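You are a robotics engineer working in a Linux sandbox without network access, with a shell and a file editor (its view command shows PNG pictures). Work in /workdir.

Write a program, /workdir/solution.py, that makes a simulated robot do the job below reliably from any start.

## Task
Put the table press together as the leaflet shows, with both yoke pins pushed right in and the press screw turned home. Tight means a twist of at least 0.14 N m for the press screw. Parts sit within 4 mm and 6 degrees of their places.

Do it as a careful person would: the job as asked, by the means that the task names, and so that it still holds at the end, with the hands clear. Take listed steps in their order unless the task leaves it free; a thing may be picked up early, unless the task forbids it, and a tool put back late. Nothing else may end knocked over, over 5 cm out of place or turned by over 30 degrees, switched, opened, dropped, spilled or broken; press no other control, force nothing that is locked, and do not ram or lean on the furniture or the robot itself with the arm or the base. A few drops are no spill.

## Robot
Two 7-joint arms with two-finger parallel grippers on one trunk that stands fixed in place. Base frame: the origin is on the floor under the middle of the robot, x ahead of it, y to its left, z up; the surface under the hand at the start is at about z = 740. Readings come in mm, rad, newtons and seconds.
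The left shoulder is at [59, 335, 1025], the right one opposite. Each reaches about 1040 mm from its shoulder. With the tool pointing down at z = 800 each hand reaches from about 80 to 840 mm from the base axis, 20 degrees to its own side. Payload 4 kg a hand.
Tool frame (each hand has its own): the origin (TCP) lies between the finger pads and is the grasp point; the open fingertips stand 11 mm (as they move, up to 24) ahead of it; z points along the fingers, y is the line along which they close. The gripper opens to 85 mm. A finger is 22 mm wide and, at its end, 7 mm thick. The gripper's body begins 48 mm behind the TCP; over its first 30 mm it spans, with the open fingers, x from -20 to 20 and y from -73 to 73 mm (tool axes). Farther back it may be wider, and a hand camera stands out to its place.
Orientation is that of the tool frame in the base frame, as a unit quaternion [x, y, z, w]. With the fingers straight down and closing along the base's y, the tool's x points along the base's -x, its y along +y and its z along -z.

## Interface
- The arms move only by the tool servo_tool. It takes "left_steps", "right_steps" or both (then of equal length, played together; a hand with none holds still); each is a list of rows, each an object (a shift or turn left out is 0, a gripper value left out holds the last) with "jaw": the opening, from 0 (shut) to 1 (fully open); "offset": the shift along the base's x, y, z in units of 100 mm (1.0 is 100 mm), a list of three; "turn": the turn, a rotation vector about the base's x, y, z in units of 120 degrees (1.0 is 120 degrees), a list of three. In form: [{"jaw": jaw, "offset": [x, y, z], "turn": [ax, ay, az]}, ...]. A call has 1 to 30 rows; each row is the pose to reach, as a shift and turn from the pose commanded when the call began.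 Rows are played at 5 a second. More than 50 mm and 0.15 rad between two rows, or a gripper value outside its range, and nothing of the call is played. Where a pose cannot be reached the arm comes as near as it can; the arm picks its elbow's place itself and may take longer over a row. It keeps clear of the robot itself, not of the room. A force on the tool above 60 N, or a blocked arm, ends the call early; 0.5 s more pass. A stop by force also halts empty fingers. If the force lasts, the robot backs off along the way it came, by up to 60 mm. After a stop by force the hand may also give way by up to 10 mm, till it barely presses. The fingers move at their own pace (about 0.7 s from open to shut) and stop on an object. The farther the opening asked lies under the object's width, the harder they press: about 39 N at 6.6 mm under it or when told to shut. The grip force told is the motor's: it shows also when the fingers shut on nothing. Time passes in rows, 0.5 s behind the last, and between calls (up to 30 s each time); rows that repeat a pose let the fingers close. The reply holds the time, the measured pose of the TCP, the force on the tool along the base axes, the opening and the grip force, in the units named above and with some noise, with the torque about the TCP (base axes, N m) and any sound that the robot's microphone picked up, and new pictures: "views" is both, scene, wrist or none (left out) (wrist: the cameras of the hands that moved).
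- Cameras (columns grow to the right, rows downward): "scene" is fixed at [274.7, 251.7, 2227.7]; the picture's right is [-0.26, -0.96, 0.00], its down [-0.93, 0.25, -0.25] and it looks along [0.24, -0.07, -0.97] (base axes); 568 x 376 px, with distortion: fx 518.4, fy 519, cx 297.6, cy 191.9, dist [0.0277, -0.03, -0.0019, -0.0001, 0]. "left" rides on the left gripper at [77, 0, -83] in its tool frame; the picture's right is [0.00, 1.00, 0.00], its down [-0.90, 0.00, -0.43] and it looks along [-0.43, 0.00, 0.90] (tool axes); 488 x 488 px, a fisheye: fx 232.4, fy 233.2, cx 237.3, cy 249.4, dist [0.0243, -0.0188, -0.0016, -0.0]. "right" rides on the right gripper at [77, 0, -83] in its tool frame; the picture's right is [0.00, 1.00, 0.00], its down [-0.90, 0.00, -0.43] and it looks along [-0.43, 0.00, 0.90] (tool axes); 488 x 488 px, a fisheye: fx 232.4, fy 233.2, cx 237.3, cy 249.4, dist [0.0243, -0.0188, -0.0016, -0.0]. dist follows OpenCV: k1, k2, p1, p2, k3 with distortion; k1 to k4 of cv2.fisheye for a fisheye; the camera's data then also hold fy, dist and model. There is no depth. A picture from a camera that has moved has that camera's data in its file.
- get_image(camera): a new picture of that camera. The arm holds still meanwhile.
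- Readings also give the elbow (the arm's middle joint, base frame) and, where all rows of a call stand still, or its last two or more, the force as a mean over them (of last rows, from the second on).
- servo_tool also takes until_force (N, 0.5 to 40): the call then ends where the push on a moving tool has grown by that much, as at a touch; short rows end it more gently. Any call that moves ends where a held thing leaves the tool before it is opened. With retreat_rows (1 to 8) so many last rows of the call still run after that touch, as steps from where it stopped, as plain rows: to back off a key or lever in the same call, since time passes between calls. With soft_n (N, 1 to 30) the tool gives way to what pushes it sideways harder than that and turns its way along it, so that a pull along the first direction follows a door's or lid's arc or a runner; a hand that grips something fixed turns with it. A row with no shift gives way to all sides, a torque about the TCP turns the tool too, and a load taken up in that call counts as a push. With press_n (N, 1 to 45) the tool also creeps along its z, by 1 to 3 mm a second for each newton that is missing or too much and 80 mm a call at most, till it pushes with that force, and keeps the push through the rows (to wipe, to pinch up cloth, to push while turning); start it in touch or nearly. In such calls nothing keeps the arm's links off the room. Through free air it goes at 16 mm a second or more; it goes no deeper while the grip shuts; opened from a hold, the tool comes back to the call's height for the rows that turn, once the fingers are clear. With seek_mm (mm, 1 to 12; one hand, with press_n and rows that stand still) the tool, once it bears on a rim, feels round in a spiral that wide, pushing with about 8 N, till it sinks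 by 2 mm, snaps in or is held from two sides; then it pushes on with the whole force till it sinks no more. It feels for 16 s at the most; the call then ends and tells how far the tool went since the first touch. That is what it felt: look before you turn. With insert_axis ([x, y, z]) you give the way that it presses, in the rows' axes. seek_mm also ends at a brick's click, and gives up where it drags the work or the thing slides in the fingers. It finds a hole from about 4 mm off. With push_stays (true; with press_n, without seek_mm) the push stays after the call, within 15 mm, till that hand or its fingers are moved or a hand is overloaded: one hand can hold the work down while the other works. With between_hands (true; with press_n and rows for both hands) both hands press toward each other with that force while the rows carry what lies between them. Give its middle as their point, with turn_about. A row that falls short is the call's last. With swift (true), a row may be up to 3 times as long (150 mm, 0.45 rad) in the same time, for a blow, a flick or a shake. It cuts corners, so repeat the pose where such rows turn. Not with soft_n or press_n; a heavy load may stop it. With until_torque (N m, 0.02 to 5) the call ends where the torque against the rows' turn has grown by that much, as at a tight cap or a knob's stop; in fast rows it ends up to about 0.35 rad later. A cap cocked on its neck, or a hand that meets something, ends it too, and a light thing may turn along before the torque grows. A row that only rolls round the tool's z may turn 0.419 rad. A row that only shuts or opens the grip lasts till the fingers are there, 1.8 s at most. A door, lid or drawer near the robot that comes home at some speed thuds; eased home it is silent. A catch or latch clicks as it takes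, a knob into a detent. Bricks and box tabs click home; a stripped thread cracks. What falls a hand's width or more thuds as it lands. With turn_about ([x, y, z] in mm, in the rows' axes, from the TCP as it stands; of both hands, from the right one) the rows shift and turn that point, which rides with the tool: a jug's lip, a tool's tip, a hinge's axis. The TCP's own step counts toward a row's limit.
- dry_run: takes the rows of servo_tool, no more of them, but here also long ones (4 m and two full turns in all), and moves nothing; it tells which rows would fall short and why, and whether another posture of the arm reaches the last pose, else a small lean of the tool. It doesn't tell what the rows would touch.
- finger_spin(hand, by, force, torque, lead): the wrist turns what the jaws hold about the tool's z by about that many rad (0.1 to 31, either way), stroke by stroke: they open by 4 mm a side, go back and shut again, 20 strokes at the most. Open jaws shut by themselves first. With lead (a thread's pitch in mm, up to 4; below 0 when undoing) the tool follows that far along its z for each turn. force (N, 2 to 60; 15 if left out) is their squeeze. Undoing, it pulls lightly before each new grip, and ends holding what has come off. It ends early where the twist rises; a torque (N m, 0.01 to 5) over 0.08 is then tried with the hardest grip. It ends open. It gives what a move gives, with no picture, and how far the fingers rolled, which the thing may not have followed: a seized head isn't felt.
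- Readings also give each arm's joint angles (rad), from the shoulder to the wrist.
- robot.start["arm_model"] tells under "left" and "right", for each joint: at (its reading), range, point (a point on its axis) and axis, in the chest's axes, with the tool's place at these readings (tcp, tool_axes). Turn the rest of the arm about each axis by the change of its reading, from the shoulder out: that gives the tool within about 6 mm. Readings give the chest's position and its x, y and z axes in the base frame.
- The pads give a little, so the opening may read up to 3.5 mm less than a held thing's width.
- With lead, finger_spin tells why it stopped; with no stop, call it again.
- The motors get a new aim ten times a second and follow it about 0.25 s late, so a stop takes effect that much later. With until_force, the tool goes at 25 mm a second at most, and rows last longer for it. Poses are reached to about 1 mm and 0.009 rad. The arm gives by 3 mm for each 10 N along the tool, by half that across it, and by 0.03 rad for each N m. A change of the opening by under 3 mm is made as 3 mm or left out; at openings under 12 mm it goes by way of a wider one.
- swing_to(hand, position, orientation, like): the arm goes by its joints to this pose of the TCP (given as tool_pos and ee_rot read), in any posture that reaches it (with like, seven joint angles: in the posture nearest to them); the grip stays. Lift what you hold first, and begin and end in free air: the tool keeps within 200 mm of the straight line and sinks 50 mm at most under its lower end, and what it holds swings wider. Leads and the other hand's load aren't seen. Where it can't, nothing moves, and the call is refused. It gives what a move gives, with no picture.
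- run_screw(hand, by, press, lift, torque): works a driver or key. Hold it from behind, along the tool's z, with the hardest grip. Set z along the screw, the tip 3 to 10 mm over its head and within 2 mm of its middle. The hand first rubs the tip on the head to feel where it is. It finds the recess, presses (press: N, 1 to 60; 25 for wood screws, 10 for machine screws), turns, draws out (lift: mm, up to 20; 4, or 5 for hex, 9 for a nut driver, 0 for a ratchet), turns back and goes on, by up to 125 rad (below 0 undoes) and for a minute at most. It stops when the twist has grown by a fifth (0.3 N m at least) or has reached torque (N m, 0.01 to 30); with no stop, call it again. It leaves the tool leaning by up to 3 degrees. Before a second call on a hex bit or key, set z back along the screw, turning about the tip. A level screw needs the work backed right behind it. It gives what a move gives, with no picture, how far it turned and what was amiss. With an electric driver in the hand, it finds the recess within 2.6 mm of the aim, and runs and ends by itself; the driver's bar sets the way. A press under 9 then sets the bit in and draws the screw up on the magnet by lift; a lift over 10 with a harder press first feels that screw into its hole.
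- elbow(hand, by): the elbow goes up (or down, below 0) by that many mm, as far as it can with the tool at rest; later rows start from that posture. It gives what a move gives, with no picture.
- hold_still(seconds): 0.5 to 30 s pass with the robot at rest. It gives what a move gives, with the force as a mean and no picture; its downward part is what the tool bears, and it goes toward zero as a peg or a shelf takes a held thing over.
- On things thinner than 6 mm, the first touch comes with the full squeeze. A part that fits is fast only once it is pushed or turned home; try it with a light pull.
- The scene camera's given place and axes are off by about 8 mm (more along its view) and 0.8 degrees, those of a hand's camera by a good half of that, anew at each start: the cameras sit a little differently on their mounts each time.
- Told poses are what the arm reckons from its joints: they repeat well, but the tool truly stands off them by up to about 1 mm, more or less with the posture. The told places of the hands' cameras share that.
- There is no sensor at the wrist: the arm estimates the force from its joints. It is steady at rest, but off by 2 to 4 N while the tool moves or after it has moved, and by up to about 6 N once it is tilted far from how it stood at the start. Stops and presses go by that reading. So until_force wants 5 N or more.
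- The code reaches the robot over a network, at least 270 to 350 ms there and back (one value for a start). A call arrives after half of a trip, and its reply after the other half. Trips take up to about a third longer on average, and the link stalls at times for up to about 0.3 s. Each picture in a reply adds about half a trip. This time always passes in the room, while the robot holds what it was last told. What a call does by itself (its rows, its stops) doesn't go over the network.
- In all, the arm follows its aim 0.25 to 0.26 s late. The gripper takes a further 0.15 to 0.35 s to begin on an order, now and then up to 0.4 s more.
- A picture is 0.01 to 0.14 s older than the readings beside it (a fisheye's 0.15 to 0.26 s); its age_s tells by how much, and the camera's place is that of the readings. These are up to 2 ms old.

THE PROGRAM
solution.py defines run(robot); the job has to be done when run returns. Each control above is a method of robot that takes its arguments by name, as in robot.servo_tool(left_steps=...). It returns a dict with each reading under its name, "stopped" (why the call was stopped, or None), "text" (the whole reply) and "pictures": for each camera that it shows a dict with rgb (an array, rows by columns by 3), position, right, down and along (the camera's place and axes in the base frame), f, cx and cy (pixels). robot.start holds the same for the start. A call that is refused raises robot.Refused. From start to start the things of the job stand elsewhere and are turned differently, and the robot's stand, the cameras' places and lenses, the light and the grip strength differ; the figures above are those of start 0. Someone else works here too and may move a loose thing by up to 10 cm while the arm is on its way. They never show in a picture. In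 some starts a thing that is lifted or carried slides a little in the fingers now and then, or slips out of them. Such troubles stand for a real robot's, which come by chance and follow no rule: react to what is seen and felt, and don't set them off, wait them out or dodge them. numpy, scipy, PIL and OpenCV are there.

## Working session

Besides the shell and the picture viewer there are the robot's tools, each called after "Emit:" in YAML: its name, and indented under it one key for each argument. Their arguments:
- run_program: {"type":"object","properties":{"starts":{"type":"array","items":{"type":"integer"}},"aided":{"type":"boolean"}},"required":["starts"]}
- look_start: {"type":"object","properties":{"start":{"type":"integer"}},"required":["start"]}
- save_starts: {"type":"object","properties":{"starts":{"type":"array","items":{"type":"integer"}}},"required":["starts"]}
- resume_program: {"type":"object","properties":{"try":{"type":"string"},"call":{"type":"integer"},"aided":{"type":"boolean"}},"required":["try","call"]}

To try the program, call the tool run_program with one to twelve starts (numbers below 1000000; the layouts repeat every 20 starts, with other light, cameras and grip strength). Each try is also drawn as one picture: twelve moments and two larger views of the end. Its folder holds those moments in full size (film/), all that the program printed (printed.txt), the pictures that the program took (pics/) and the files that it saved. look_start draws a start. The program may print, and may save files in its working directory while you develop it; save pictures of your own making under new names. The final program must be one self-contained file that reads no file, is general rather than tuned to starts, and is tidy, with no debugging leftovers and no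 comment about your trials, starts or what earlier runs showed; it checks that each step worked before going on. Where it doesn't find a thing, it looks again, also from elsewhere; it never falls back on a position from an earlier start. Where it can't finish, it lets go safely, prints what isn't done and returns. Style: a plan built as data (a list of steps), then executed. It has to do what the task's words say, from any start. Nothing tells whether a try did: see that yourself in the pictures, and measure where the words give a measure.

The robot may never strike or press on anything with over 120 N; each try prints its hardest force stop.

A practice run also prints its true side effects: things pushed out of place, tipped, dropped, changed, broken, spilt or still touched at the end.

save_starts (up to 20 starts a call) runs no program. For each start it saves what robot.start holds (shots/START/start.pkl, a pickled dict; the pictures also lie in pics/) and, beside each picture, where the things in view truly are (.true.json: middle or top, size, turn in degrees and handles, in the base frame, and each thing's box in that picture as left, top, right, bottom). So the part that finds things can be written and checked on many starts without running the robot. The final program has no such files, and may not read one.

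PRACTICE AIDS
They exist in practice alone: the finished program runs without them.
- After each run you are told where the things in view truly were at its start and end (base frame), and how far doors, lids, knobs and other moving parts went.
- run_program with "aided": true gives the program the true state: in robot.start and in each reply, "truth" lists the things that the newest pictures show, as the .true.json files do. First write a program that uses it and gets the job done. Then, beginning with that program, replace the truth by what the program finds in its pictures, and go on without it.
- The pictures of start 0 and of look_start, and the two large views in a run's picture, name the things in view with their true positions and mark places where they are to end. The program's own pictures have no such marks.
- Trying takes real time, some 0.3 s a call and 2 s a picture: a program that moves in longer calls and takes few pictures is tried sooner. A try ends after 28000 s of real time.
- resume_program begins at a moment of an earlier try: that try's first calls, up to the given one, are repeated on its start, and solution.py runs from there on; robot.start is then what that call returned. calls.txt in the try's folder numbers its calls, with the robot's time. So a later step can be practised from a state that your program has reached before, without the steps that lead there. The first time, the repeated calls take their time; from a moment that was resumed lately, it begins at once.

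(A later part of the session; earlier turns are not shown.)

```bash
cd /workdir && cat src/60_parts.py
```

```text
# ---------------------------------------------------------------- the loose parts

@dataclass(eq=False)
class Hold:
    """A way to grip a part: the tool's pose in the part's frame."""
    tool: np.ndarray
    width: float
    cost: float
    play: float = 7.0           # room on each side between the open fingers and the part
    swivel: int = 20            # up to which angle the camera can tell how the part has turned between the fingers

    @property
    def opening(self):
        return self.width + 2 * self.play


def holds(site, width, tilts, reaches, cost=0.0, play=7.0, swivel=20):
    """Holds at a site whose z is the way in and whose y is the closing line; the fingertips reach so far past it."""
    return [Hold(site @ turn(Y, tilt) @ shift(z=reach - fingertip(width)), width,
                 cost + 0.3 * abs(tilt) + 2 * (reaches[0] - reach), play, swivel) for tilt in tilts for reach in reaches]


@dataclass(eq=False)
class Kind:
    """All that is known of one kind of part, in its own frame."""
    name: str
    outline: Callable           # its edges as seen from an eye
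    tint: Callable              # how much a colour is the part's own
    solids: list
    find: Callable              # the parts that pictures show, as they are laid out, in an area of the table
    alike: list = field(default_factory=lambda: [HERE])     # the turns that leave it as it was
    holds: list = field(default_factory=list)               # those that are fit for putting it in
    rough_holds: list = field(default_factory=list)         # those that only serve to set it down elsewhere
    rests: list = field(default_factory=list)               # the turns in which it may lie; it is set down in the first
    cue: Callable = None                                    # what gives it away in a picture
    probes: np.ndarray = None                               # points where the cue shows (+1) or does not (-1)
    swivel: float = 2.0                                     # how far it usually turns between the fingers
    leeway: float = 3.0                                     # how far it usually is from where it was found

    def points(self):
        return np.vstack([solid.points() for solid in self.solids])

    def middle(self):
        return (self.points.min(0) + self.points.max(0)) / 2

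    def distance(self, a, b):
        """How far the part in one pose stands out of itself in another."""
        return np.min([solid.distance(apply(inverse(a) @ b, self.points)) for solid in self.solids], axis=0).max()


@dataclass(eq=False)
class Part:
    """A part where it was last seen, with the fixture that holds it there."""
    kind: Kind
    pose: np.ndarray
    fixture: list = field(default_factory=list)

    def solids(self):
        return [solid.moved(self.pose) for solid in self.kind.solids]

    @property
    def points(self):
        return apply(self.pose, self.kind.points)

    @property
    def middle(self):
        return apply(self.pose, self.kind.middle)


def refit(views, kind, guess, spread, hidden_by=(), axes=HERE, **options):
    """Fits a part's pose with the spread given in other axes, which ride with the part."""
    to_part = inverse(guess) @ axes
    screens = [solid.moved(inverse(guess)) for solid in hidden_by]

    def model(eye):
        eye = apply(to_part, eye)
        return moved(inverse(to_part), unhidden(eye, kind.outline(eye), screens))

    fit = fit_outline(views, model, axes, spread, kind.tint, **options)
    return replace(fit, pose=fit.pose @ inverse(to_part))


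def lattice(xs, ys, zs, weight=1.0):
    return np.array(list(itertools.product(xs, ys, zs, [weight])), float)


def ring(radius, z, count, weight=1.0):
    return np.array([(*turn(Z, angle)[:2, 0] * radius, z, weight) for angle in np.arange(count) * 360 / count])


def spins(step):
    return [turn(Z, angle) for angle in range(0, 360, step)]


def on_table(p):
    """The upright pose on the table under this one."""
    return flat(p[0, 3], p[1, 3], TABLE, heading(p[:3, 0]))


# ---- staves: the frame lies on the top, x along the width

STAVE_WIDTH, STAVE_THICK, STAVE_LENGTH = 26.0, 11.0, 100.0
RACK_PITCH, RACK_HEIGHT, RACK_STAVE_TOP = 42.0, 24.0, TABLE + 106.0
RACK_PLACES = [shift(y=RACK_PITCH * (k - 2.5)) for k in range(6)]


def stave_outline(eye):
    corner = np.array([STAVE_WIDTH / 2, STAVE_THICK / 2, 0])
    return box_outline(eye, -corner - STAVE_LENGTH * Z, corner, (3, 1, 6), rounding=2.0)


def find_staves(views, area):
    """The staves that stand in racks, as long as there are three or more in each."""
    grid = level_grid(*area, RACK_STAVE_TOP, 2.5)
    oak = evidence(views, oakness, grid, (-4, -25, -50))

    def layers():
        for yaw in range(0, 180, 3):
            across, along = np.abs(stencil_axes(135, 2.5, yaw))
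            stave = (np.abs(wrap(along - RACK_PITCH / 2, RACK_PITCH)) < 5.5) & (across < 13) & (along < 120)
            yield yaw, filtered(oak, contrast_stencil(stave, (along < 130) & (across < 26) & ~stave))

    def in_rack(top):
        return box(on_table(top), 25, 26, 0, RACK_HEIGHT)

    def outline_above_rack(eye, places):
        edges = np.vstack([moved(place, stave_outline(eye - place[:3, 3])) for place in places])
        return edges[edges[:, 2] > -72]

    def stands_at(top):
        return evidence(views, oakness, apply(top, level_grid((-9, 10), (-3, 4), 0, 3.0)), (-4, -25, -50)).mean() > 0.5

    found = []
    for _, point, yaw in peaks(layers(), grid, 3, 150):
        places = [place for place in RACK_PLACES if stands_at(flat(*point, yaw) @ place)]
        if len(places) >= 3:
            rack = fit_outline(views, lambda eye: outline_above_rack(eye, places), flat(*point, yaw), (4, 4, 0, 0, 0, 3), oakness)
            tops = [rack.pose @ place for place in places]
            fits = [fit_outline(views, lambda eye: outline_above_rack(eye, [HERE]), top, (2, 2, 0, 0, 0, 1), oakness)
                    for top in tops]
            trace("     rack", round(rack.share, 2), *[f"{f.share:.2f}" for f in fits], rack.pose[:2, 3].round())  # DEV
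            if rack.share > 0.25:
                found += [(rack.count, Part(STAVE, fit.pose, [in_rack(fit.pose)])) for fit in fits if fit.share > 0.2]
    return [part for _, part in sorted(found, key=lambda pair: -pair[0])]


def stave_side_holds():
    """By the faces or by the narrow sides, at a slant, for a stave that has fallen over."""
    tilts = [sign * tilt for tilt in (35, 45, 55, 65, 80, 95, 110) for sign in (1, -1)]
    return [hold for (spin, width), depth, play in
            itertools.product(((HERE, STAVE_THICK), (turn(Z, 90), STAVE_WIDTH)), (15, 32, 50), (8, 4.5))
            for hold in holds(shift(z=-depth) @ spin @ FINGERS_DOWN, width, tilts, (11, 6, 3, 1, -1, -3, -5),
                              0.3 * depth + 5 * (8 - play), play)]


STAVE_FLIPS = [spin @ shift(z=-STAVE_LENGTH / 2) @ flip @ shift(z=STAVE_LENGTH / 2)
               for flip in (HERE, turn(X, 180)) for spin in spins(180)]
STAVE = Kind("stave", stave_outline, oakness, [box(HERE, STAVE_WIDTH / 2, STAVE_THICK / 2, -STAVE_LENGTH, 0)],
             find_staves, STAVE_FLIPS,
             holds(shift(z=-12) @ FINGERS_DOWN, STAVE_THICK, range(-20, 31, 10), (14,)) +
             holds(shift(z=-12) @ turn(Z, 90) @ FINGERS_DOWN, STAVE_WIDTH, range(-20, 31, 10), (14,), 200),
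             stave_side_holds(), [HERE, turn(X, 90), turn(Y, 90)], oakness, lattice((-9, 9), (-3, 3), range(-95, 0, 15)),
             leeway=1.0)


# ---- the hoop: the frame lies on its top

HOOP_INNER, HOOP_OUTER, HOOP_HEIGHT = 59.0, 78.0, 19.0
HOOP_MIDDLE = (HOOP_INNER + HOOP_OUTER) / 2


def hoop_outline(eye):
    return np.vstack([round_edge(HOOP_INNER, 0, np.arange(0, 360, 4), inward=1.0),
                      cylinder_outline(eye, HOOP_OUTER, -HOOP_HEIGHT, 0, spacing=6.0)])


def find_hoop(views, area):
    """The hoop, by the step from its shaded inside to its rim all round."""
    grid = level_grid(*area, TABLE + HOOP_HEIGHT, 2.5)
    light, grey = evidence(views, lightness, grid), evidence(views, greyness, grid)
    along, across = stencil_axes(80, 2.5, 0)
    radius, sector = np.hypot(along, across), np.degrees(np.arctan2(across, along)) // 45 % 8
    rim, shade = (radius > 61) & (radius < 72), (radius > 49) & (radius < 57)
    steps = np.sort([filtered(light, contrast_stencil(rim & (sector == k), shade & (sector == k))) for k in range(8)], 0)
    score, point, _ = peaks([(0, steps[1:4].mean(0) * filtered(grey, rim / rim.sum()) ** 2)], grid)[0]
    fit = fit_outline(views, hoop_outline, pose(point), (4, 4, 0, 0, 0, 0))
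    return [Part(HOOP, fit.pose)] if score > 0.1 and fit.share > 0.5 else []


HOOP = Kind("hoop", hoop_outline, None,
            [box(spin @ shift(y=HOOP_MIDDLE), 17, 9.5, -HOOP_HEIGHT, 0) for spin in spins(30)], find_hoop, spins(30),
            holds(shift(0, HOOP_MIDDLE, -8) @ FINGERS_DOWN, HOOP_OUTER - HOOP_INNER, (0, -10, 10, -20, 20), (1, -1), play=8.5) +
            holds(shift(0, -HOOP_MIDDLE, -8) @ FINGERS_DOWN, HOOP_OUTER - HOOP_INNER, (0, -10, 10, -20, 20), (1, -1), play=8.5),
            rests=[HERE], cue=edginess,
            probes=np.vstack([ring(HOOP_INNER, 0, 18), ring(HOOP_OUTER, 0, 18), ring(HOOP_MIDDLE, 0, 18, -1.5)]))


# ---- the pressing plate: the frame lies on its underside

PLATE_RADIUS, PLATE_THICK, POST_RADIUS, PLATE_HEIGHT = 55.0, 11.0, 11.5, 93.0
PLATE_SOLIDS = [cylinder(HERE, PLATE_RADIUS, 0, PLATE_THICK), cylinder(HERE, POST_RADIUS, 0, PLATE_HEIGHT)]


def plate_outline(eye):
    disc, post = PLATE_SOLIDS
    rim = cylinder_outline(eye, PLATE_RADIUS, 0, PLATE_THICK, spacing=5.0)
    cap = round_edge(POST_RADIUS - 0.5, PLATE_HEIGHT, np.arange(0, 360, 10))
    sides = cylinder_outline(eye, POST_RADIUS, 45, PLATE_HEIGHT, (False, False), 5.0)
    return np.vstack([unhidden(eye, rim, [post]), unhidden(eye, np.vstack([cap, sides]), [disc])])


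def find_plate(views, area):
    grid = level_grid(*area, TABLE + PLATE_THICK, 2.5)
    radius = np.hypot(*stencil_axes(75, 2.5, 0))
    disc = contrast_stencil((radius > 25) & (radius < 53), (radius > 60) & (radius < 75))
    score, point, _ = best_match(evidence(views, oakness, grid), grid, [(0, disc)])
    fit = fit_outline(views, plate_outline, pose(point - PLATE_THICK * Z), (4, 4, 0, 0, 0, 0))
    return [Part(PLATE, fit.pose)] if score > 0.2 and fit.share > 0.4 else []


PLATE_POST = shift(z=PLATE_HEIGHT - 12) @ FINGERS_DOWN
PLATE = Kind("pressing plate", plate_outline, None, PLATE_SOLIDS, find_plate, spins(15),
             holds(PLATE_POST, 2 * POST_RADIUS, range(-20, 41, 10), (14,), play=9),
             holds(PLATE_POST @ shift(z=12), 2 * POST_RADIUS, range(40, 71, 6), (14, 10, 6, 3), play=9),
             rests=[HERE, turn(X, 118)], cue=oakness,
             probes=np.vstack([ring(52, 5, 16), ring(60, 5, 16, -1), lattice((-6, 6), (-6, 6), (55, 78)),
                               lattice((0,), (0,), (93,), -2)]))


# ---- the yoke: the frame lies on its nut, y along the bar

BAR_HALF, BAR_SIDE, NUT_RADIUS = 126.0, 22.0, 17.0
LEG_HALF, YOKE_HEIGHT, YOKE_STAND_TOP = (6.0, 10.0), 177.0, TABLE + 182.5


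def yoke_outline(eye):
    half = BAR_SIDE / 2
    bar = box_outline(eye, (-half, -BAR_HALF, -BAR_SIDE), (half, BAR_HALF, 0), (1.5, 6, 3))
    rim = round_edge(NUT_RADIUS, 0, np.arange(0, 360, 6), inward=1.0)
    edges = [bar[np.abs(bar[:, 1]) > NUT_RADIUS + 4], rim[np.abs(rim[:, 0]) < half - 2]]
    for side in (1, -1):
        middle = side * SOCKET_Y * Y
        leg = box_outline(eye, middle - (*LEG_HALF, YOKE_HEIGHT), middle + (*LEG_HALF, -BAR_SIDE), (1, 1.5, 6))
        leg = leg[(leg[:, 2] > 35 - YOKE_HEIGHT) & (leg[:, 2] < -BAR_SIDE - 1)]
        edges.append(unhidden(eye, leg, [box(HERE, half + 1, BAR_HALF + 1, -BAR_SIDE, 1)]))
    return np.vstack(edges)


def find_yoke(views, area):
    grid = level_grid(*area, YOKE_STAND_TOP, 2.5)
    stencils = []
    for yaw in range(0, 180, 2):
        across, along = np.abs(stencil_axes(150, 2.5, yaw))
        bar = (across < 11) & (along > NUT_RADIUS) & (along < BAR_HALF)
        stencils.append((yaw, contrast_stencil(bar, (across < 24) & (along < BAR_HALF + 20) & ~bar)))
    score, point, yaw = best_match(evidence(views, greenness, grid, (-2, -18)), grid, stencils)
    fit = fit_outline(views, yoke_outline, flat(*point, yaw), (4, 4, 1, 0.3, 1, 2), greenness)
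    return [Part(YOKE, fit.pose, [box(on_table(fit.pose), 30, 142, 0, 30)])] if score > 0.15 and fit.share > 0.4 else []


YOKE = Kind("yoke", yoke_outline, greenness,
            [box(HERE, BAR_SIDE / 2, BAR_HALF, -BAR_SIDE, 0)] +
            [box(shift(y=side * SOCKET_Y), *LEG_HALF, -YOKE_HEIGHT, 0) for side in (1, -1)], find_yoke, spins(180),
            holds(shift(z=-11) @ turn(Z, 90) @ FINGERS_DOWN, BAR_SIDE, range(-10, 46, 5), (13,), play=13),
            rests=[turn(Y, 90), turn(Y, -90)], cue=greenness,
            probes=np.vstack([lattice((-6, 6), (-115, -75, -35, 35, 75, 115), (-17, -5)),
                              lattice((0,), (-121, -111, 111, 121), range(-170, -30, 27))]))


# ---- the pins: the frame lies where handle and shaft meet, z toward the tip

HANDLE_RADIUS, HANDLE_LENGTH, PIN_RADIUS, PIN_LENGTH = 8.0, 40.0, 4.0, 32.0
TRAY_HEIGHT, PIN_IN_TRAY = 12.0, TABLE + 18.0
PIN_HANDLE = cylinder(HERE, HANDLE_RADIUS, -HANDLE_LENGTH, 0)


def pin_outline(eye):
    handle = cylinder_outline(eye, HANDLE_RADIUS, -HANDLE_LENGTH, 0, spacing=2.0)
    shaft = cylinder_outline(eye, PIN_RADIUS, 0, PIN_LENGTH, (False, True), spacing=2.0)
    shaft = shaft.repeat(np.where(shaft[:, 2] > PIN_LENGTH - 0.1, 3, 1), axis=0)        # the tip matters most
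    return np.vstack([handle[(handle[:, 2] < -0.1) | (eye[2] < 0)], unhidden(eye, shaft, [PIN_HANDLE])])


def find_pins(views, area):
    """The pins in their tray, by their black handles and the shafts that stand out from what is beside them."""
    grid = level_grid(*area, PIN_IN_TRAY + 2, 2.0)
    black, light, wood = (evidence(views, tint, grid) for tint in (blackness, lightness, woodiness))

    def layers():
        for yaw in range(0, 360, 6):
            along, across = stencil_axes(52, 2.0, yaw)
            across = np.abs(across)
            handle = (across < 7) & (along > -39) & (along < -1)
            around = (across < 15) & (along > -47) & (along < 8) & ((across > 9) | (along < -41) | (along > 1))
            ahead = (along > 6) & (along < 30)
            shaft = contrast_stencil(ahead & (across < 3), ahead & (across > 7) & (across < 12))
            standing_out = np.abs(filtered(light, shaft)) + np.abs(filtered(wood, shaft))
            yield yaw, filtered(black, contrast_stencil(handle, around)) * (0.4 + 0.6 * ramp(standing_out, 0, 0.6))

    pins = []
    for score, point, yaw in peaks(layers(), grid, 4, 36):
        guess = frame((*point[:2], PIN_IN_TRAY), Z, turn(Z, yaw)[:3, 0])
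        fit = fit_outline(views, pin_outline, guess, (0, 3, 3, 5, 0, 0))
        tray = box(flat(*fit.pose[:2, 3], TABLE, heading(fit.pose[:3, 2])) @ shift(x=-4), 45, 22, 0, TRAY_HEIGHT)
        trace("     pin", round(score, 2), round(fit.share, 2), fit.pose[:2, 3].round(), round(heading(fit.pose[:3, 2])))  # DEV
        if score > 0.25 and fit.share > 0.4:
            pins.append(Part(PIN, fit.pose, [tray]))
    return pins


PIN_GRIP = frame((0, 0, -22), -Z, -X)


def rough_pin_holds():
    """By the handle at a slant, by the shaft, or from end to end."""
    found = holds(shift(z=40) @ PIN_GRIP, 2 * PIN_RADIUS, range(-24, 25, 12), (6, 3), 60, 5)
    for along in (-12, 0, 14):
        found += holds(shift(z=along) @ PIN_GRIP, 2 * HANDLE_RADIUS, range(-48, 49, 12), (6, 3, 0, -2), abs(along), 4.5)
    for aside, side in itertools.product((0, 7, -7), (Y, -Y)):
        found += holds(frame((0, aside, (PIN_LENGTH - HANDLE_LENGTH) / 2), side, -X), PIN_LENGTH + HANDLE_LENGTH, (0,),
                       (6, 3), 80 + abs(aside), 6)
    return found


PIN = Kind("pin", pin_outline, None, [PIN_HANDLE, cylinder(HERE, PIN_RADIUS, 0, PIN_LENGTH)], find_pins, spins(10),
           holds(PIN_GRIP, 2 * HANDLE_RADIUS, range(-25, 11, 5), (6, 5, 4, 3, 2), play=6), rough_pin_holds(),
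           rests=[turn(Y, -90), turn(Y, 90), HERE], cue=blackness,
           probes=np.vstack([lattice((-4, 4), (-4, 4), (-36, -25, -15, -4)), lattice((0,), (0,), (-46, 6, 12), -1),
                             ring(13, -20, 6, -0.7)]))


# ---- the press screw: the frame lies on its tip, z toward its head and x along its tommy bar

SHAFT_RADIUS, SHAFT_LENGTH, HUB_RADIUS, SCREW_LENGTH = 5.8, 45.5, 13.0, 79.5
TOMMY_RADIUS, TOMMY_HALF, TOMMY_HEIGHT = 5.5, 35.0, 69.0
TOMMY = shift(z=TOMMY_HEIGHT) @ turn(Y, 90)
SCREW_SOLIDS = [cylinder(HERE, SHAFT_RADIUS, 0, SHAFT_LENGTH), cylinder(HERE, HUB_RADIUS, SHAFT_LENGTH, SCREW_LENGTH),
                cylinder(TOMMY, TOMMY_RADIUS, -TOMMY_HALF, TOMMY_HALF)]
BLOCK_HALF, BLOCK_HEIGHT = (40.0, 35.0), 50.0


def screw_outline(eye):
    _, hub, tommy = SCREW_SOLIDS
    arms = moved(TOMMY, cylinder_outline(apply(inverse(TOMMY), eye), TOMMY_RADIUS, -TOMMY_HALF, TOMMY_HALF, spacing=2.0))
    arms = unhidden(eye, arms, [hub])
    if eye[2] > SCREW_LENGTH + length(eye[:2]):
        return np.vstack([arms, round_edge(HUB_RADIUS - 1.5, SCREW_LENGTH, np.arange(0, 360, 9))])
    shaft = cylinder_outline(eye, SHAFT_RADIUS, 0.8, SHAFT_LENGTH, (True, False), 2.0)
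    head = cylinder_outline(eye, HUB_RADIUS, SHAFT_LENGTH, SCREW_LENGTH - 1.2, spacing=2.0)
    return np.vstack([arms, unhidden(eye, shaft, [hub, tommy]), unhidden(eye, head, [tommy])])


def screw_layers(views, grid, yaws, patches):
    """Score maps for a set of patches, each a mask and whether its streaks run along the screw or across it."""
    edges, grey = evidence(views, grain, grid), evidence(views, greyness, grid)
    for yaw in yaws:
        along, across = stencil_axes(56, 1.5, yaw)
        lengthwise = -(edges * np.exp(-2j * np.radians(yaw))).real
        masks = patches(along, across)
        scores = np.array([filtered(sign * lengthwise, mask / mask.sum()).clip(0) + 0.03 for mask, sign in masks])
        whole = sum(mask for mask, _ in masks)
        yield yaw, scores.prod(0) ** (1 / len(masks)) * ramp(filtered(grey, whole / whole.sum()), 0.15, 0.55)


def find_screw(views, area):
    """The screw, lying or upright, by the streaks of light along its chrome parts."""
    def lying(along, across):
        along = along + SHAFT_LENGTH
        return [((np.abs(across) < 8) & (along > 2) & (along < SHAFT_LENGTH - 3), 1),
                ((np.abs(across) < 15) & (along > SHAFT_LENGTH + 2) & (along < SCREW_LENGTH - 2), 1),
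                *[((np.abs(across - side * 25) < 9) & (np.abs(along - TOMMY_HEIGHT) < 8), -1) for side in (1, -1)]]

    def upright(along, across):
        return [*[((np.abs(along - side * 24) < 9) & (np.abs(across) < 7), 1) for side in (1, -1)],
                *[((np.abs(across - side * 11) < 4) & (np.abs(along) < 5), 1) for side in (1, -1)],
                *[((np.abs(along - side * 35) < 3) & (np.abs(across) < 4), -1) for side in (1, -1)]]

    fits = []
    grid = level_grid(*area, TABLE + HUB_RADIUS, 1.5)
    for score, point, yaw in peaks(screw_layers(views, grid, range(0, 360, 6), lying), grid, 3):
        guess = flat(*point, yaw + 90) @ turn(X, 90) @ shift(z=-SHAFT_LENGTH)
        fits.append((score, fit_outline(views, screw_outline, guess, (3, 0.3, 3, 0.3, 4, 4))))
    grid = level_grid(*area, TABLE + 76, 1.5)
    for score, point, yaw in peaks(screw_layers(views, grid, range(0, 180, 6), upright), grid, 3):
        guess = flat(*point[:2], TABLE + 3, yaw)
        fits.append((score, fit_outline(views, screw_outline, guess, (3, 3, 3, 0, 0, 4))))
    fits.sort(key=lambda found: -found[0] * found[1].share)
    trace("     screw", *[f"{s:.2f}/{f.share:.2f} {f.pose[:3, 3].round()}{'U' if f.pose[2, 2] > .9 else ''}" for s, f in fits[:3]])  # DEV
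    return [Part(SCREW, fit.pose) for score, fit in fits if score * fit.share > 0.1]


def screw_holds():
    """By the hub, from above or from the side. Seen from its tip, the screw looks alike however it leans."""
    found = holds(shift(z=SCREW_LENGTH - 12) @ FINGERS_DOWN, 2 * HUB_RADIUS, range(-40, 41, 10), (14, 8), play=9, swivel=10)
    for (camera, swivel), roll, height, play in itertools.product(((Z, 10), (-Z, 0)), (0, -20, 20), (49, 46), (9, 5)):
        found += holds(turn(Z, roll) @ frame(height * Z, camera, -Y), 2 * HUB_RADIUS, range(-30, 31, 10), (9, 6, 3),
                       cost=20 + abs(roll) + 3 * (49 - height) + 5 * (9 - play), play=play, swivel=swivel)
    return found


def rough_screw_holds():
    """By the shaft from any side, or by an arm of the tommy bar."""
    found = []
    for camera in (1, -1):
        for roll in range(0, 180, 20):
            found += holds(turn(Z, roll) @ frame(30 * Z, camera * Z, -Y), 2 * SHAFT_RADIUS, (-45, -15, 0, 15, 45),
                           (10, 6, 3), 60, 6)
        for arm, pitch in itertools.product((28, -28), range(-90, 91, 45)):
            found += holds(shift(arm, 0, TOMMY_HEIGHT) @ turn(X, pitch) @ frame((0, 0, 0), camera * X, -Z), 2 * TOMMY_RADIUS,
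                           (-20, 0, 20), (10, 6), 80)
    return found


SCREW = Kind("press screw", screw_outline, None, SCREW_SOLIDS, find_screw, spins(180), screw_holds(), rough_screw_holds(),
             rests=[turn(X, 90), turn(X, -90), turn(Y, 90), HERE, turn(X, 180)], cue=glint, swivel=0.25,
             probes=np.vstack([lattice((0,), (0,), range(3, 45, 8)), lattice((-7, 7), (-7, 7), (50, 62, 75)),
                               lattice((-32, -25, -18, 18, 25, 32), (0,), (TOMMY_HEIGHT,)),
                               lattice((-24, 24), (0,), (20, 50), -1)]))


def block_outline(eye):
    return rectangle_edges(*BLOCK_HALF, BLOCK_HEIGHT)


def find_block(views, area):
    """The wooden block that the screw may stand in."""
    grid = level_grid(*area, TABLE + BLOCK_HEIGHT, 2.5)
    wood = evidence(views, lambda rgb: woodiness(rgb) * (1 - oakness(rgb)) * (1 - redness(rgb)), grid, (0, -25))

    def layers():
        for yaw in range(0, 180, 5):
            along, across = np.abs(stencil_axes(75, 2.5, yaw))
            beyond = np.maximum(along - BLOCK_HALF[0], across - BLOCK_HALF[1])
            yield yaw, filtered(wood, contrast_stencil((beyond > -20) & (beyond < -1), (beyond > 2) & (beyond < 12)))

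    def best_fit(point, yaw):
        guesses = [flat(*point[:2], TABLE, yaw + quarter) @ shift(x=along) for quarter in (0, 90) for along in (0, -6, 6)]
        return max((fit_outline(views, block_outline, guess, (4, 4, 0, 0, 0, 4)) for guess in guesses), key=lambda fit: fit.share)

    fits = [best_fit(point, yaw) for _, point, yaw in peaks(layers(), grid, 6, 60)]
    trace("     block", *[f"{f.share:.2f} {f.pose[:2, 3].round()}" for f in fits])  # DEV
    return [Part(BLOCK, fit.pose) for fit in sorted(fits, key=lambda found: -found.share) if fit.share > 0.35]


BLOCK = Kind("block", block_outline, None, [box(HERE, *BLOCK_HALF, 0, BLOCK_HEIGHT)], find_block)
```

```bash
cd /workdir && grep -l "fingers missed" runs/*/printed.txt | tail -50; echo; for f in $(grep -l "fingers missed" runs/0[23]*/trace.txt); do echo "== $f"; grep -B6 "fingers missed" $f | grep -v "found\|   screw\|   block" | cut -c1-190 | tail -24; done | head -220
```

```text
runs/020_start51/printed.txt
runs/020_start53/printed.txt
runs/020_start63/printed.txt
runs/022_start64/printed.txt
runs/022_start75/printed.txt
runs/023_start77/printed.txt
runs/023_start80/printed.txt
runs/023_start81/printed.txt
runs/023_start90/printed.txt
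runs/027_start114/printed.txt
runs/027_start120/printed.txt
runs/032_start136/printed.txt
runs/032_start137/printed.txt
runs/032_start139/printed.txt
runs/032_start142/printed.txt
runs/032_start143/printed.txt
runs/032_start144/printed.txt
runs/033_start152/printed.txt
runs/033_start155/printed.txt
runs/035_start176/printed.txt
runs/040_start217/printed.txt
runs/040_start219/printed.txt

== runs/020_start51/trace.txt
TROUBLE stand stave 12 in a slot the stave is not where it was
STEP stand stave 12 in a slot 822 call 430
JOB stave left 1 cost 28 w 11.0 take [399. 368. 844.] yaw 178 lean [-0.  0.] put [458. 115. 883.] yaw 150 lean [-0.  0.]
  pre #67 0.45 18 [ 0.5 -0.3  0. ] [ 0.   0.  -1.1]
  at [ -0.14   0.73 -24.8 ] [-0.5  0.8  1. ]
TROUBLE stand stave 12 in a slot the fingers missed the stave: they stand 25.8 mm apart
== runs/020_start53/trace.txt
TROUBLE stand stave 12 in a slot the stave is not where it was
STEP stand stave 12 in a slot 598 call 265
JOB stave left 1 cost 36 w 11.0 take [488. 486. 844.] yaw 128 lean [-0.  0.] put [358. 115. 883.] yaw 150 lean [-0.  0.]
  pre #70 0.36 12 [-4.  -1.2  0. ] [0.  0.  0.3]
  at [0.95 0.25 0.9 ] [-0.5 -0.9  0.2]
TROUBLE stand stave 12 in a slot the fingers missed the stave: they stand 0.0 mm apart
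== runs/020_start63/trace.txt
  placed #52 0.50 16 [ 0.1  0.2 -1.8] [ 0.  -0.   0.6]
STEP put the hoop over the staves 532 call 248
JOB hoop left 1 cost 29 w 19.0 take [494. 552. 774.] yaw 90 lean [0. 0.] put [624. 111. 904.] yaw -150 lean [-0. -0.]
  pre #53 0.68 91 [-1.2 -0.7  0. ] [ 0.   0.  -0.1]
  at [ 0.4  -0.27  0.12] [ 0.9 -0.4  1.6]
TROUBLE put the hoop over the staves the fingers missed the hoop: they stand 0.0 mm apart
== runs/021_start21/trace.txt
  at [-0.93 -0.13 -0.2 ] [0.1 2.1 5.4]
TROUBLE stave the fingers missed the stave: they stand 0.0 mm apart
== runs/021_start23/trace.txt
     pin 0.79 0.64 [ 548. -175.] 2
     pin 0.54 0.24 [ 708. -230.] -93
     pin 0.54 0.28 [ 709. -190.] 91
     pin 0.49 0.42 [577. -63.] -12
TROUBLE pin the fingers missed the pin: they stand 0.0 mm apart
== runs/021_start33/trace.txt
   LIES {'name': 'yoke pin', 'centre': [354.0, -119.0, 760.0], 'size': [16.0, 16.0, 72.0], 'yaw': 46.0, 'tilt': 90, 'foot_top_z': [751.0, 769.0]}
   LIES {'name': 'yoke pin', 'centre': [383.0, -206.0, 748.0], 'size': [16.0, 16.0, 72.0], 'yaw': -90.0, 'tilt': 90, 'foot_top_z': [738.0, 758.0]}
JOB hoop left 1 cost 23 w 19.0 take [256. 567. 774.] yaw 120 lean [-0.  0.] put [355. 230. 904.] yaw 29 lean [0. 0.]
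  pre #42 0.52 75 [-0.9 -2.5  0. ] [0. 0. 0.]
  at [-0.43 -0.92 -7.08] [ 0.5 -0.5  4.6]
TROUBLE hoop the fingers missed the hoop: they stand 36.0 mm apart
== runs/022_start64/trace.txt
     pin 0.84 0.68 [ 469. -130.] 8
     pin 0.81 0.72 [462. -87.] 7
     pin 0.44 0.62 [ 429. -135.] -172
     pin 0.4 0.37 [ 596. -211.] 179
TROUBLE push pin 1 right in the fingers missed the pin: they stood 0.0 mm apart
--
     pin 0.84 0.74 [ 469. -129.] 10
     pin 0.79 0.66 [462. -87.] 8
     pin 0.44 0.66 [ 430. -136.] -173
     pin 0.39 0.62 [422. -93.] -172
TROUBLE push pin 1 right in the fingers missed the pin: they stood 0.0 mm apart
--
     pin 0.83 0.67 [ 470. -132.] 7
     pin 0.81 0.69 [463. -88.] 9
     pin 0.46 0.7 [ 431. -136.] -173
     pin 0.41 0.35 [ 595. -211.] -179
TROUBLE push pin 1 right in the fingers missed the pin: they stood 0.0 mm apart
== runs/022_start75/trace.txt
     pin 0.85 0.64 [ 503. -179.] 31
     pin 0.84 0.6 [ 526. -216.] 32
     pin 0.42 0.53 [ 469. -200.] -147
     pin 0.4 0.53 [ 496. -236.] -147
TROUBLE push pin 1 right in the fingers missed the pin: they stood 0.0 mm apart
== runs/023_start77/trace.txt
STEP put the press screw into the nut 1418 call 526
DETOUR press screw right cost 242 74 w 11.6 take [ 493. -269.  773.] yaw 78 lean [14. -2.] put [627.  -9. 773.] yaw 135 lean [14. 14.]
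  pre #101 0.38 66 [0.1 0.  1.4] [-0.   0.3 -0. ]
  at [  0.23  -0.21 -29.2 ] [0.4 0.4 1.3]
TROUBLE put the press screw into the nut the fingers missed the press screw: they stood 25.0 mm apart
== runs/023_start80/trace.txt
JOB press screw right cost 47 6 w 26.0 take [ 578. -245.  820.] yaw 175 lean [20. -2.] put [ 588.  117. 1002.] yaw -105 lean [ 5. 19.]
  pre #229 0.31 30 [-2.8 -1.8  0. ] [0.  0.  0.4]
  at [-0.01 -0.32  0.26] [-0.1 -1.3  0.2]
     stray press screw 0.20/56 [ 459. -158.  896.] 0.21/46 [ 458. -146.  887.] 0.16/63 [ 457. -159.  923.]
     stray press screw 0.35/280 [ 510. -213.  769.] 0.31/247 [ 509. -213.  775.] 0.35/250 [ 515. -204.  752.]
TROUBLE put the press screw into the nut the fingers missed the press screw: they stood 0.0 mm apart
--
JOB press screw right cost 47 6 w 26.0 take [ 583. -245.  819.] yaw 175 lean [-20.   2.] put [ 585.  120. 1002.] yaw -0 lean [20. -0.]
  pre #280 0.38 48 [ 1.1 -2.3  0. ] [ 0.  0. -0.]
  at [ 0.18 -0.23  0.29] [ 1.1  0.5 -2.2]
     stray press screw 0.21/63 [ 460. -145.  889.] 0.18/66 [ 456. -188.  924.] 0.20/42 [ 457. -155.  891.]
     stray press screw 0.32/277 [ 510. -207.  755.] 0.32/277 [ 510. -207.  755.] 0.34/308 [ 503. -196.  761.]
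TROUBLE put the press screw into the nut the fingers missed the press screw: they stood 0.0 mm apart
--
JOB press screw right cost 77 12 w 26.0 take [ 685. -272.  811.] yaw -176 lean [40.  3.] put [ 583.  123. 1000.] yaw 150 lean [ 35. -20.]
  pre #365 0.31 30 [-1.6 -1.5  0. ] [ 0.  0. -0.]
  at [-0.32  0.18  0.07] [-0.6 -1.3 -0.8]
TROUBLE put the press screw into the nut the fingers missed the press screw: they stood 0.0 mm apart
== runs/023_start81/trace.txt
     pin 0.41 0.35 [689. 330.] 77
     pin 0.37 0.46 [648. 377.] 160
     pin 0.33 0.34 [559. 265.] 97
TROUBLE push pin 2 right in the fingers missed the pin: they stood 60.4 mm apart
--
  at [-0.6   0.13 -0.03] [-3.2  1.2  0.1]
     pin 0.45 0.27 [569. 212.] -180
     pin 0.39 0.34 [647. 377.] 160
     pin 0.36 0.41 [612. 392.] 160
     pin 0.36 0.39 [578. 404.] 160
TROUBLE push pin 2 right in the fingers missed the pin: they stood 0.0 mm apart
--
  at [-0.76 -0.09  0.21] [ 0.3 -0.7 -0.5]
     pin 0.46 0.34 [560. 227.] -179
     pin 0.41 0.39 [645. 378.] 161
     pin 0.35 0.39 [611. 390.] 159
     pin 0.34 0.35 [684. 330.] 87
     stray pin 0.10/108 [565. 221. 748.] 0.10/108 [565. 221. 748.] 0.10/96 [550. 244. 748.]
TROUBLE push pin 2 right in the fingers missed the pin: they stood 0.0 mm apart
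--
JOB press screw right cost 187 78 w 26.0 take [ 530. -219.  771.] yaw -36 lean [ 9. -0.] put [472. 166. 974.] yaw -170 lean [79. 14.]
  pre #146 0.46 78 [-0.2  0.1 -0. ] [0.2 0.6 0. ]
  at [  0.01   1.37 -18.3 ] [0.5 1.2 1.2]
TROUBLE put the press screw into the nut the fingers missed the press screw: they stood 35.6 mm apart
== runs/023_start90/trace.txt
JOB stave left cost 33 3 w 11.0 take [312. 319. 843.] yaw 179 lean [-10.  -5.] put [406. 175. 883.] yaw 30 lean [9. 5.]
  pre #40 0.31 18 [-4.   3.2 -0.3] [-0.   0.1  1.4]
  at [-0.17 -0.19  0.59] [-0.1 -1.7 -1.4]
     stray stave 0.38/93 [299. 302. 792.] 0.37/88 [300. 299. 793.] 0.34/81 [300. 299. 793.]
     stray stave 0.31/74 [297. 302. 792.] 0.27/67 [299. 305. 792.] 0.25/51 [297. 301. 792.]
TROUBLE stand stave 6 in a slot the fingers missed the stave: they stood 0.0 mm apart
== runs/027_start114/trace.txt
  press -0.4 [ 1.  -2.3  5.6]
STEP put the hoop over the staves 673 call 295
JOB hoop left cost 26 0 w 19.0 take [464. 495. 774.] yaw 90 lean [0. 0.] put [591.   2. 904.] yaw 180 lean [-0.  0.]
  pre #45 0.59 82 [-0.9  0.2  0. ] [ 0.  0. -0.]
  at [0.29 0.37 0.02] [-0.3 -1.5 -0.7]
TROUBLE put the hoop over the staves the fingers missed the hoop: they stood 0.0 mm apart
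== runs/027_start120/trace.txt
  press -1.3 [ 0.3 -1.4  5.3]
STEP put the hoop over the staves 660 call 287
JOB hoop left cost 26 0 w 19.0 take [463. 543. 774.] yaw 90 lean [0. 0.] put [521. 121. 904.] yaw 90 lean [-0.  0.]
  pre #45 0.76 104 [-1.9 -0.   0. ] [0.  0.  0.7]
  at [ 0.76 -0.76 -6.38] [-1.9  0.5  1.9]
TROUBLE put the hoop over the staves the fingers missed the hoop: they stood 36.0 mm apart
== runs/032_start136/trace.txt
     pin 0.47 0.34 [ 663. -356.] -102
     pin 0.41 0.29 [ 680. -250.] 150
     pin 0.35 0.27 [ 665. -319.] 97
     pin 0.32 0.28 [ 714. -232.] 86
     stray pin 0.22/158 [ 713. -262.  764.] 0.22/158 [ 713. -262.  764.] 0.16/126 [ 722. -245.  760.]
     stray pin 0.26/88 [ 743. -249.  753.] 0.24/82 [ 744. -251.  752.] 0.24/82 [ 744. -251.  752.]
TROUBLE push pin 2 right in the fingers missed the pin: they stood 0.0 mm apart
--
     pin 0.45 0.38 [530. -27.] 16
     pin 0.44 0.31 [327.  26.] 84
     pin 0.41 0.28 [ 653. -172.] -81
     pin 0.41 0.28 [326. -11.] -86
     stray pin 0.26/196 [ 655. -151.  777.] 0.33/109 [ 651. -161.  779.] 0.23/197 [ 654. -149.  779.]
     stray pin 0.30/117 [ 726. -234.  751.] 0.26/133 [ 712. -233.  781.] 0.22/129 [ 726. -231.  755.]
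TROUBLE push pin 2 right in the fingers missed the pin: they stood 85.6 mm apart
--
  at [-0.17  0.27 -0.06] [-1.7  0.7  3. ]
     pin 0.47 0.38 [532. -26.] 18
     pin 0.47 0.38 [ 655. -161.] -179
     pin 0.43 0.4 [497. -39.] -160
     pin 0.38 0.26 [ 689. -172.] -90
TROUBLE push pin 2 right in the fingers missed the pin: they stood 0.0 mm apart
== runs/032_start137/trace.txt
     pin 0.38 0.3 [ 564. -348.] -167
     stray pin 0.26/136 [ 557. -234.  748.] 0.26/136 [ 557. -234.  748.] 0.27/135 [ 556. -233.  749.]
     stray pin 0.21/123 [ 605. -307.  751.] 0.21/123 [ 605. -307.  751.] 0.16/144 [ 606. -308.  753.]
TROUBLE push pin 2 right in the fingers missed the pin: they stood 0.0 mm apart
--
JOB press screw right cost 165 52 w 26.0 take [ 487. -241.  772.] yaw -49 lean [-15. -13.] put [456.  56. 974.] yaw -40 lean [-69.  58.]
  pre #240 0.54 74 [-0.6 -0.   1. ] [-0.   0.7  0. ]
  at [ -0.24  -0.37 -14.89] [ 0.  -2.4  1.5]
     stray press screw 0.59/390 [ 488. -252.  753.] 0.59/390 [ 488. -252.  753.] 0.59/390 [ 488. -252.  753.]
     stray press screw 0.57/393 [ 488. -252.  753.] 0.57/393 [ 488. -252.  753.] 0.56/388 [ 488. -252.  753.]
TROUBLE put the press screw into the nut the fingers missed the press screw: they stood 43.5 mm apart
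--
JOB press screw right cost 141 49 w 26.0 take [519. -76. 768.] yaw -175 lean [-1.  9.] put [425.  67. 971.] yaw 10 lean [89. 16.]
  pre #279 0.31 47 [ 1.1 -0.2  2.7] [-0.5 -2.7  0. ]
  at [  0.05  -0.48 -21.97] [ 1.2 -2.2  1.6]
     stray press screw 0.39/280 [ 495. -231.  777.] 0.37/276 [ 492. -234.  779.] 0.36/278 [ 495. -231.  775.]
     stray press screw 0.58/390 [ 488. -253.  753.] 0.58/390 [ 488. -253.  753.] 0.58/390 [ 488. -253.  753.]
TROUBLE put the press screw into the nut the fingers missed the press screw: they stood 44.0 mm apart
--
  pre #308 0.39 58 [-2.5  0.7  2.4] [0.4 1.2 0. ]
  at [ -0.47  -1.35 -21.47] [ 0.5 -0.7  1.3]
     stray press screw 0.33/281 [ 479. -221.  785.] 0.34/264 [ 494. -235.  775.] 0.33/272 [ 482. -224.  788.]
     stray press screw 0.57/401 [ 488. -253.  753.] 0.57/401 [ 488. -253.  753.] 0.57/400 [ 488. -253.  753.]
TROUBLE put the press screw into the nut the fingers missed the press screw: they stood 44.0 mm apart
== runs/032_start139/trace.txt
     pin 0.48 0.5 [493.  16.] 178
     pin 0.41 0.39 [536.  13.] -7
     pin 0.39 0.31 [ 561. -234.] -167
TROUBLE push pin 2 right in the fingers missed the pin: they stood 0.0 mm apart
--
  at [-0.49 -0.01  0.02] [-1.8 -0.7  0.4]
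     pin 0.31 0.36 [497. 323.] 172
     pin 0.28 0.35 [580. 312.] -3
     pin 0.27 0.34 [540. 318.] 165
     pin 0.26 0.25 [570. 219.] -53
     stray pin 0.17/83 [549. 237. 749.] 0.16/44 [546. 245. 748.] 0.11/66 [544. 235. 748.]
TROUBLE push pin 2 right in the fingers missed the pin: they stood 0.0 mm apart
--
  pre #189 0.46 71 [-0.4 -0.1  0.6] [ 0.  -0.1  0. ]
  at [  0.04   0.31 -34.09] [ 0.8  0.7 -0.7]
     stray press screw 0.45/349 [ 629. -172.  753.] 0.45/349 [ 629. -172.  753.] 0.45/349 [ 629. -172.  753.]
     stray press screw 0.44/348 [ 629. -173.  753.] 0.44/348 [ 629. -173.  753.] 0.44/345 [ 629. -173.  753.]
TROUBLE put the press screw into the nut the fingers missed the press screw: they stood 44.8 mm apart
--
  pre #198 0.42 61 [ 0.8 -0.   0.3] [-0.  -0.7 -0. ]
  at [  0.35   0.73 -38.66] [ 1.6 -0.3  0.7]
     stray press screw 0.46/371 [ 629. -173.  753.] 0.46/371 [ 629. -173.  753.] 0.46/370 [ 629. -173.  753.]
     stray press screw 0.50/403 [ 629. -173.  753.] 0.44/349 [ 628. -172.  753.] 0.44/349 [ 628. -172.  753.]
TROUBLE put the press screw into the nut the fingers missed the press screw: they stood 36.5 mm apart
== runs/032_start142/trace.txt
  at [  0.51  -2.65 -16.13] [0.2 0.4 2.8]
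     pin 0.48 0.43 [ 443. -109.] 5
     pin 0.48 0.32 [276. -18.] -85
     pin 0.39 0.27 [495. -39.] -90
     pin 0.38 0.23 [ 276. -113.] -84
TROUBLE push pin 2 right in the fingers missed the pin: they stood 85.2 mm apart
--
     pin 0.55 0.26 [274. -48.] -93
     pin 0.46 0.46 [ 441. -109.] 7
     pin 0.37 0.31 [495. -40.] -91
     stray pin 0.75/216 [ 438. -107.  748.] 0.75/216 [ 438. -107.  748.] 0.66/173 [ 438. -109.  757.]
     stray pin 0.51/190 [ 437. -111.  762.] 0.51/190 [ 437. -111.  762.] 0.58/151 [ 438. -107.  758.]
TROUBLE push pin 2 right in the fingers missed the pin: they stood 83.6 mm apart
--
```

```bash
cd /workdir && cat runs/040_start219/printed.txt; echo ------; cat runs/040_start217/printed.txt; cat dev/t_block3.py; cat dev/build.sh; cat dev/devtools.py
```

```text
put the press screw into the nut: the fingers missed the press screw: they stood 36.0 mm apart
put the press screw into the nut: the press screw is not felt where it was seen
put the press screw into the nut: the fingers missed the press screw: they stood 43.5 mm apart
put the press screw into the nut: the fingers missed the press screw: they stood 0.0 mm apart
put the press screw into the nut: the fingers missed the press screw: they stood 0.0 mm apart
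put the press screw into the nut: the press screw is not felt where it was seen
put the press screw into the nut: no hand can get at the press screw
not done: put the press screw into the nut; turn the press screw home
------
put the press screw into the nut: the fingers missed the press screw: they stood 24.0 mm apart
put the press screw into the nut: the fingers missed the press screw: they stood 0.0 mm apart
put the press screw into the nut: the fingers missed the press screw: they stood 0.0 mm apart
put the press screw into the nut: the fingers missed the press screw: they stood 0.0 mm apart
put the press screw into the nut: the fingers missed the press screw: they stood 0.0 mm apart
the press is assembled
from off import *
import re
def one(run):
    vs,h=load(run)
    if not vs or vs[0].name!='start': return
    base=h['right']['base']
    first=next(i for i,v in enumerate(vs) if v.name!='start')
    tour=[v for v in vs[:first] if v.hand=='right'][-4:]
    x,y=base[:2,3]
    table=np.array(TABLE_AROUND_BASE)+base[:2,3:]
    area=np.clip((WORK_AREA[0],sorted((y+70,y-900))),table[:,:1],table[:,1:])
    got=[]
    core.trace=lambda *a: got.append(a[1:])
    t=time.time(); parts=find_block(tour,area); t=time.time()-t
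    sh=sorted((float(g.split()[0]) for g in got[0]),reverse=True)
    close=[v for v in vs if v.name=='around screw'][:4]
    p=parts[0].pose; s=''
    if len(close)>=3:
        f=max((fit_outline(close,block_outline,p@turn(Z,q)@shift(x=d),(6,6,0,0,0,8),reaches=(7,4,2.5,1.5)) for d in (0,-8,8) for q in (0,90)),key=lambda f:f.share)
        s=f'close {f.share:.2f} off {(f.pose[:2,3]-p[:2,3]).round(1)} {wrap(heading(f.pose[:3,0])-heading(p[:3,0]),180):.1f}'
    print(run,p[:2,3].round(),round(heading(p[:3,0])),sh[:3],s,f'{t:.1f}s',flush=True)
for run in sys.argv[1:]: one(run)
#!/bin/bash
# build.sh [extra dev file | final]
cd /workdir; cat src/[0-9]*.py dev/devtools.py > dev/core.py
if [ "$1" = final ]; then cat src/[0-9]*.py | grep -v '# DEV$' > solution.py; else cat dev/core.py $1 > solution.py; fi
python3 -m py_compile solution.py


# ---------------------------------------------------------------- DEV
import pickle, time, traceback
np.set_printoptions(suppress=True, precision=2, linewidth=250)
LOG, TAG, CALLS, POINTS = [], ["start"], [0], []
_trace = open("trace.txt", "w") if __name__ != "core" else None
QUIET = [False]
def trace(*a):
    if not QUIET[0]: print(*a, file=_trace, flush=True)
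_look = Hand.look
def _logged(self):
    v = _look(self)
    pic = self.reply["pictures"][self.name]
    LOG.append(dict(tag=TAG[0], hand=self.name, pic={k: pic[k] for k in pic if k != "rgb"}, rgb=np.asarray(pic["rgb"], np.uint8), tool=self.pose, w=self.opening,
                    t=self.reply["t"], truth={}, q=self.joints))
    return v
Hand.look = _logged
def note(what, fit, guess):
    d = inverse(guess) @ fit.pose
    LOG[-1]["truth"][what] = (guess, fit.pose)
    trace(f"  {what} #{len(LOG) - 1} {fit.share:.2f} {fit.count}", d[:3, 3].round(1), np.degrees(rotvec(d[:3, :3])).round(1))
ALL_SEATS = SLOTS + ON_STAVES + ON_FLOOR + SOCKETS + PIN_HOLES + NUT
def state(bench):
    S = lambda ss: [(s.pose, s.half, s.round) for s in ss]
    P = lambda ps: [(p.kind.name, p.pose, S(p.fixture)) for p in ps]
    return dict(hands={h.name: dict(offset=h.mount.offset, balance=h.mount.balance, base=h.base) for h in bench.hands}, base=bench.base,
                loose=P(bench.loose), fitted=P(bench.fitted), fixtures=S(bench.fixtures), filled=[ALL_SEATS.index(s) for s in bench.filled], busy=bench.busy.name, leads=bench.leads[:])
def restore(bench, s):
    S = lambda ss: [Solid(*x) for x in ss]
    K = {k.name: k for k in COUNTS}
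    P = lambda ps: [Part(K[n], p, S(f)) for n, p, f in ps]
    for h in bench.hands:
        d = s["hands"][h.name]; h.mount.offset, h.mount.balance, h.base = d["offset"], d["balance"], d["base"]
    bench.base = s["base"]; bench.press = [solid.moved(bench.base) for solid in BASE_SOLIDS + LEAFLET]
    bench.loose, bench.fitted, bench.fixtures = P(s["loose"]), P(s["fitted"]), S(s["fixtures"])
    bench.filled = {ALL_SEATS[i] for i in s["filled"]}; bench.busy = getattr(bench, s["busy"]); bench.yoke_seen = True; bench.leads = list(s.get("leads", []))
BENCH = []
def checkpoint(bench, step):
    BENCH[:] = [bench]
    POINTS.append(dict(step=step.name, call=CALLS[0], state=state(bench)))
def where(p):
    y, l = yaw_and_lean(p)
    return f"{p[:3,3].round()} yaw {y:.0f} lean {l.round()}"
class Counting:
    def __init__(self, robot): self._r = robot; self.start = robot.start; self.Refused = robot.Refused
    def __getattr__(self, name):
        f = getattr(self._r, name)
        def call(**k):
            CALLS[0] += 1
            r = f(**k)
            if r["stopped"] and "asked" not in r["stopped"]: trace("   STOP", name, r["stopped"][:200])
            for line in r["text"].split("\n"):
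                if "sound" in line or "hear" in line or "microphone" in line: trace("   SOUND", line[:200])
            return r
        return call
_run = run
RESUME, SKIP, EXTRA = None, (), None
def run(robot):
    global PLAN
    t0 = time.time()
    PLAN = [s for s in PLAN if not any(w in s.name for w in SKIP)]
    if RESUME:
        CALLS[0] = RESUME["call"]
        PLAN = [Step("restore", lambda b: restore(b, RESUME["state"]))] + PLAN[[s.name for s in PLAN].index(RESUME["step"]):]
    if EXTRA: PLAN.append(Step("extra", EXTRA, tries=1))
    try:
        _run(Counting(robot))
    except Exception:
        traceback.print_exc(); trace("CRASH", traceback.format_exc()[-600:])
    trace("END real", round(time.time() - t0), "cpu", round(time.process_time()))
    pickle.dump(dict(log=LOG, hands=state(BENCH[0])["hands"], points=POINTS, end=state(BENCH[0])), open("log.pkl", "wb"))
```

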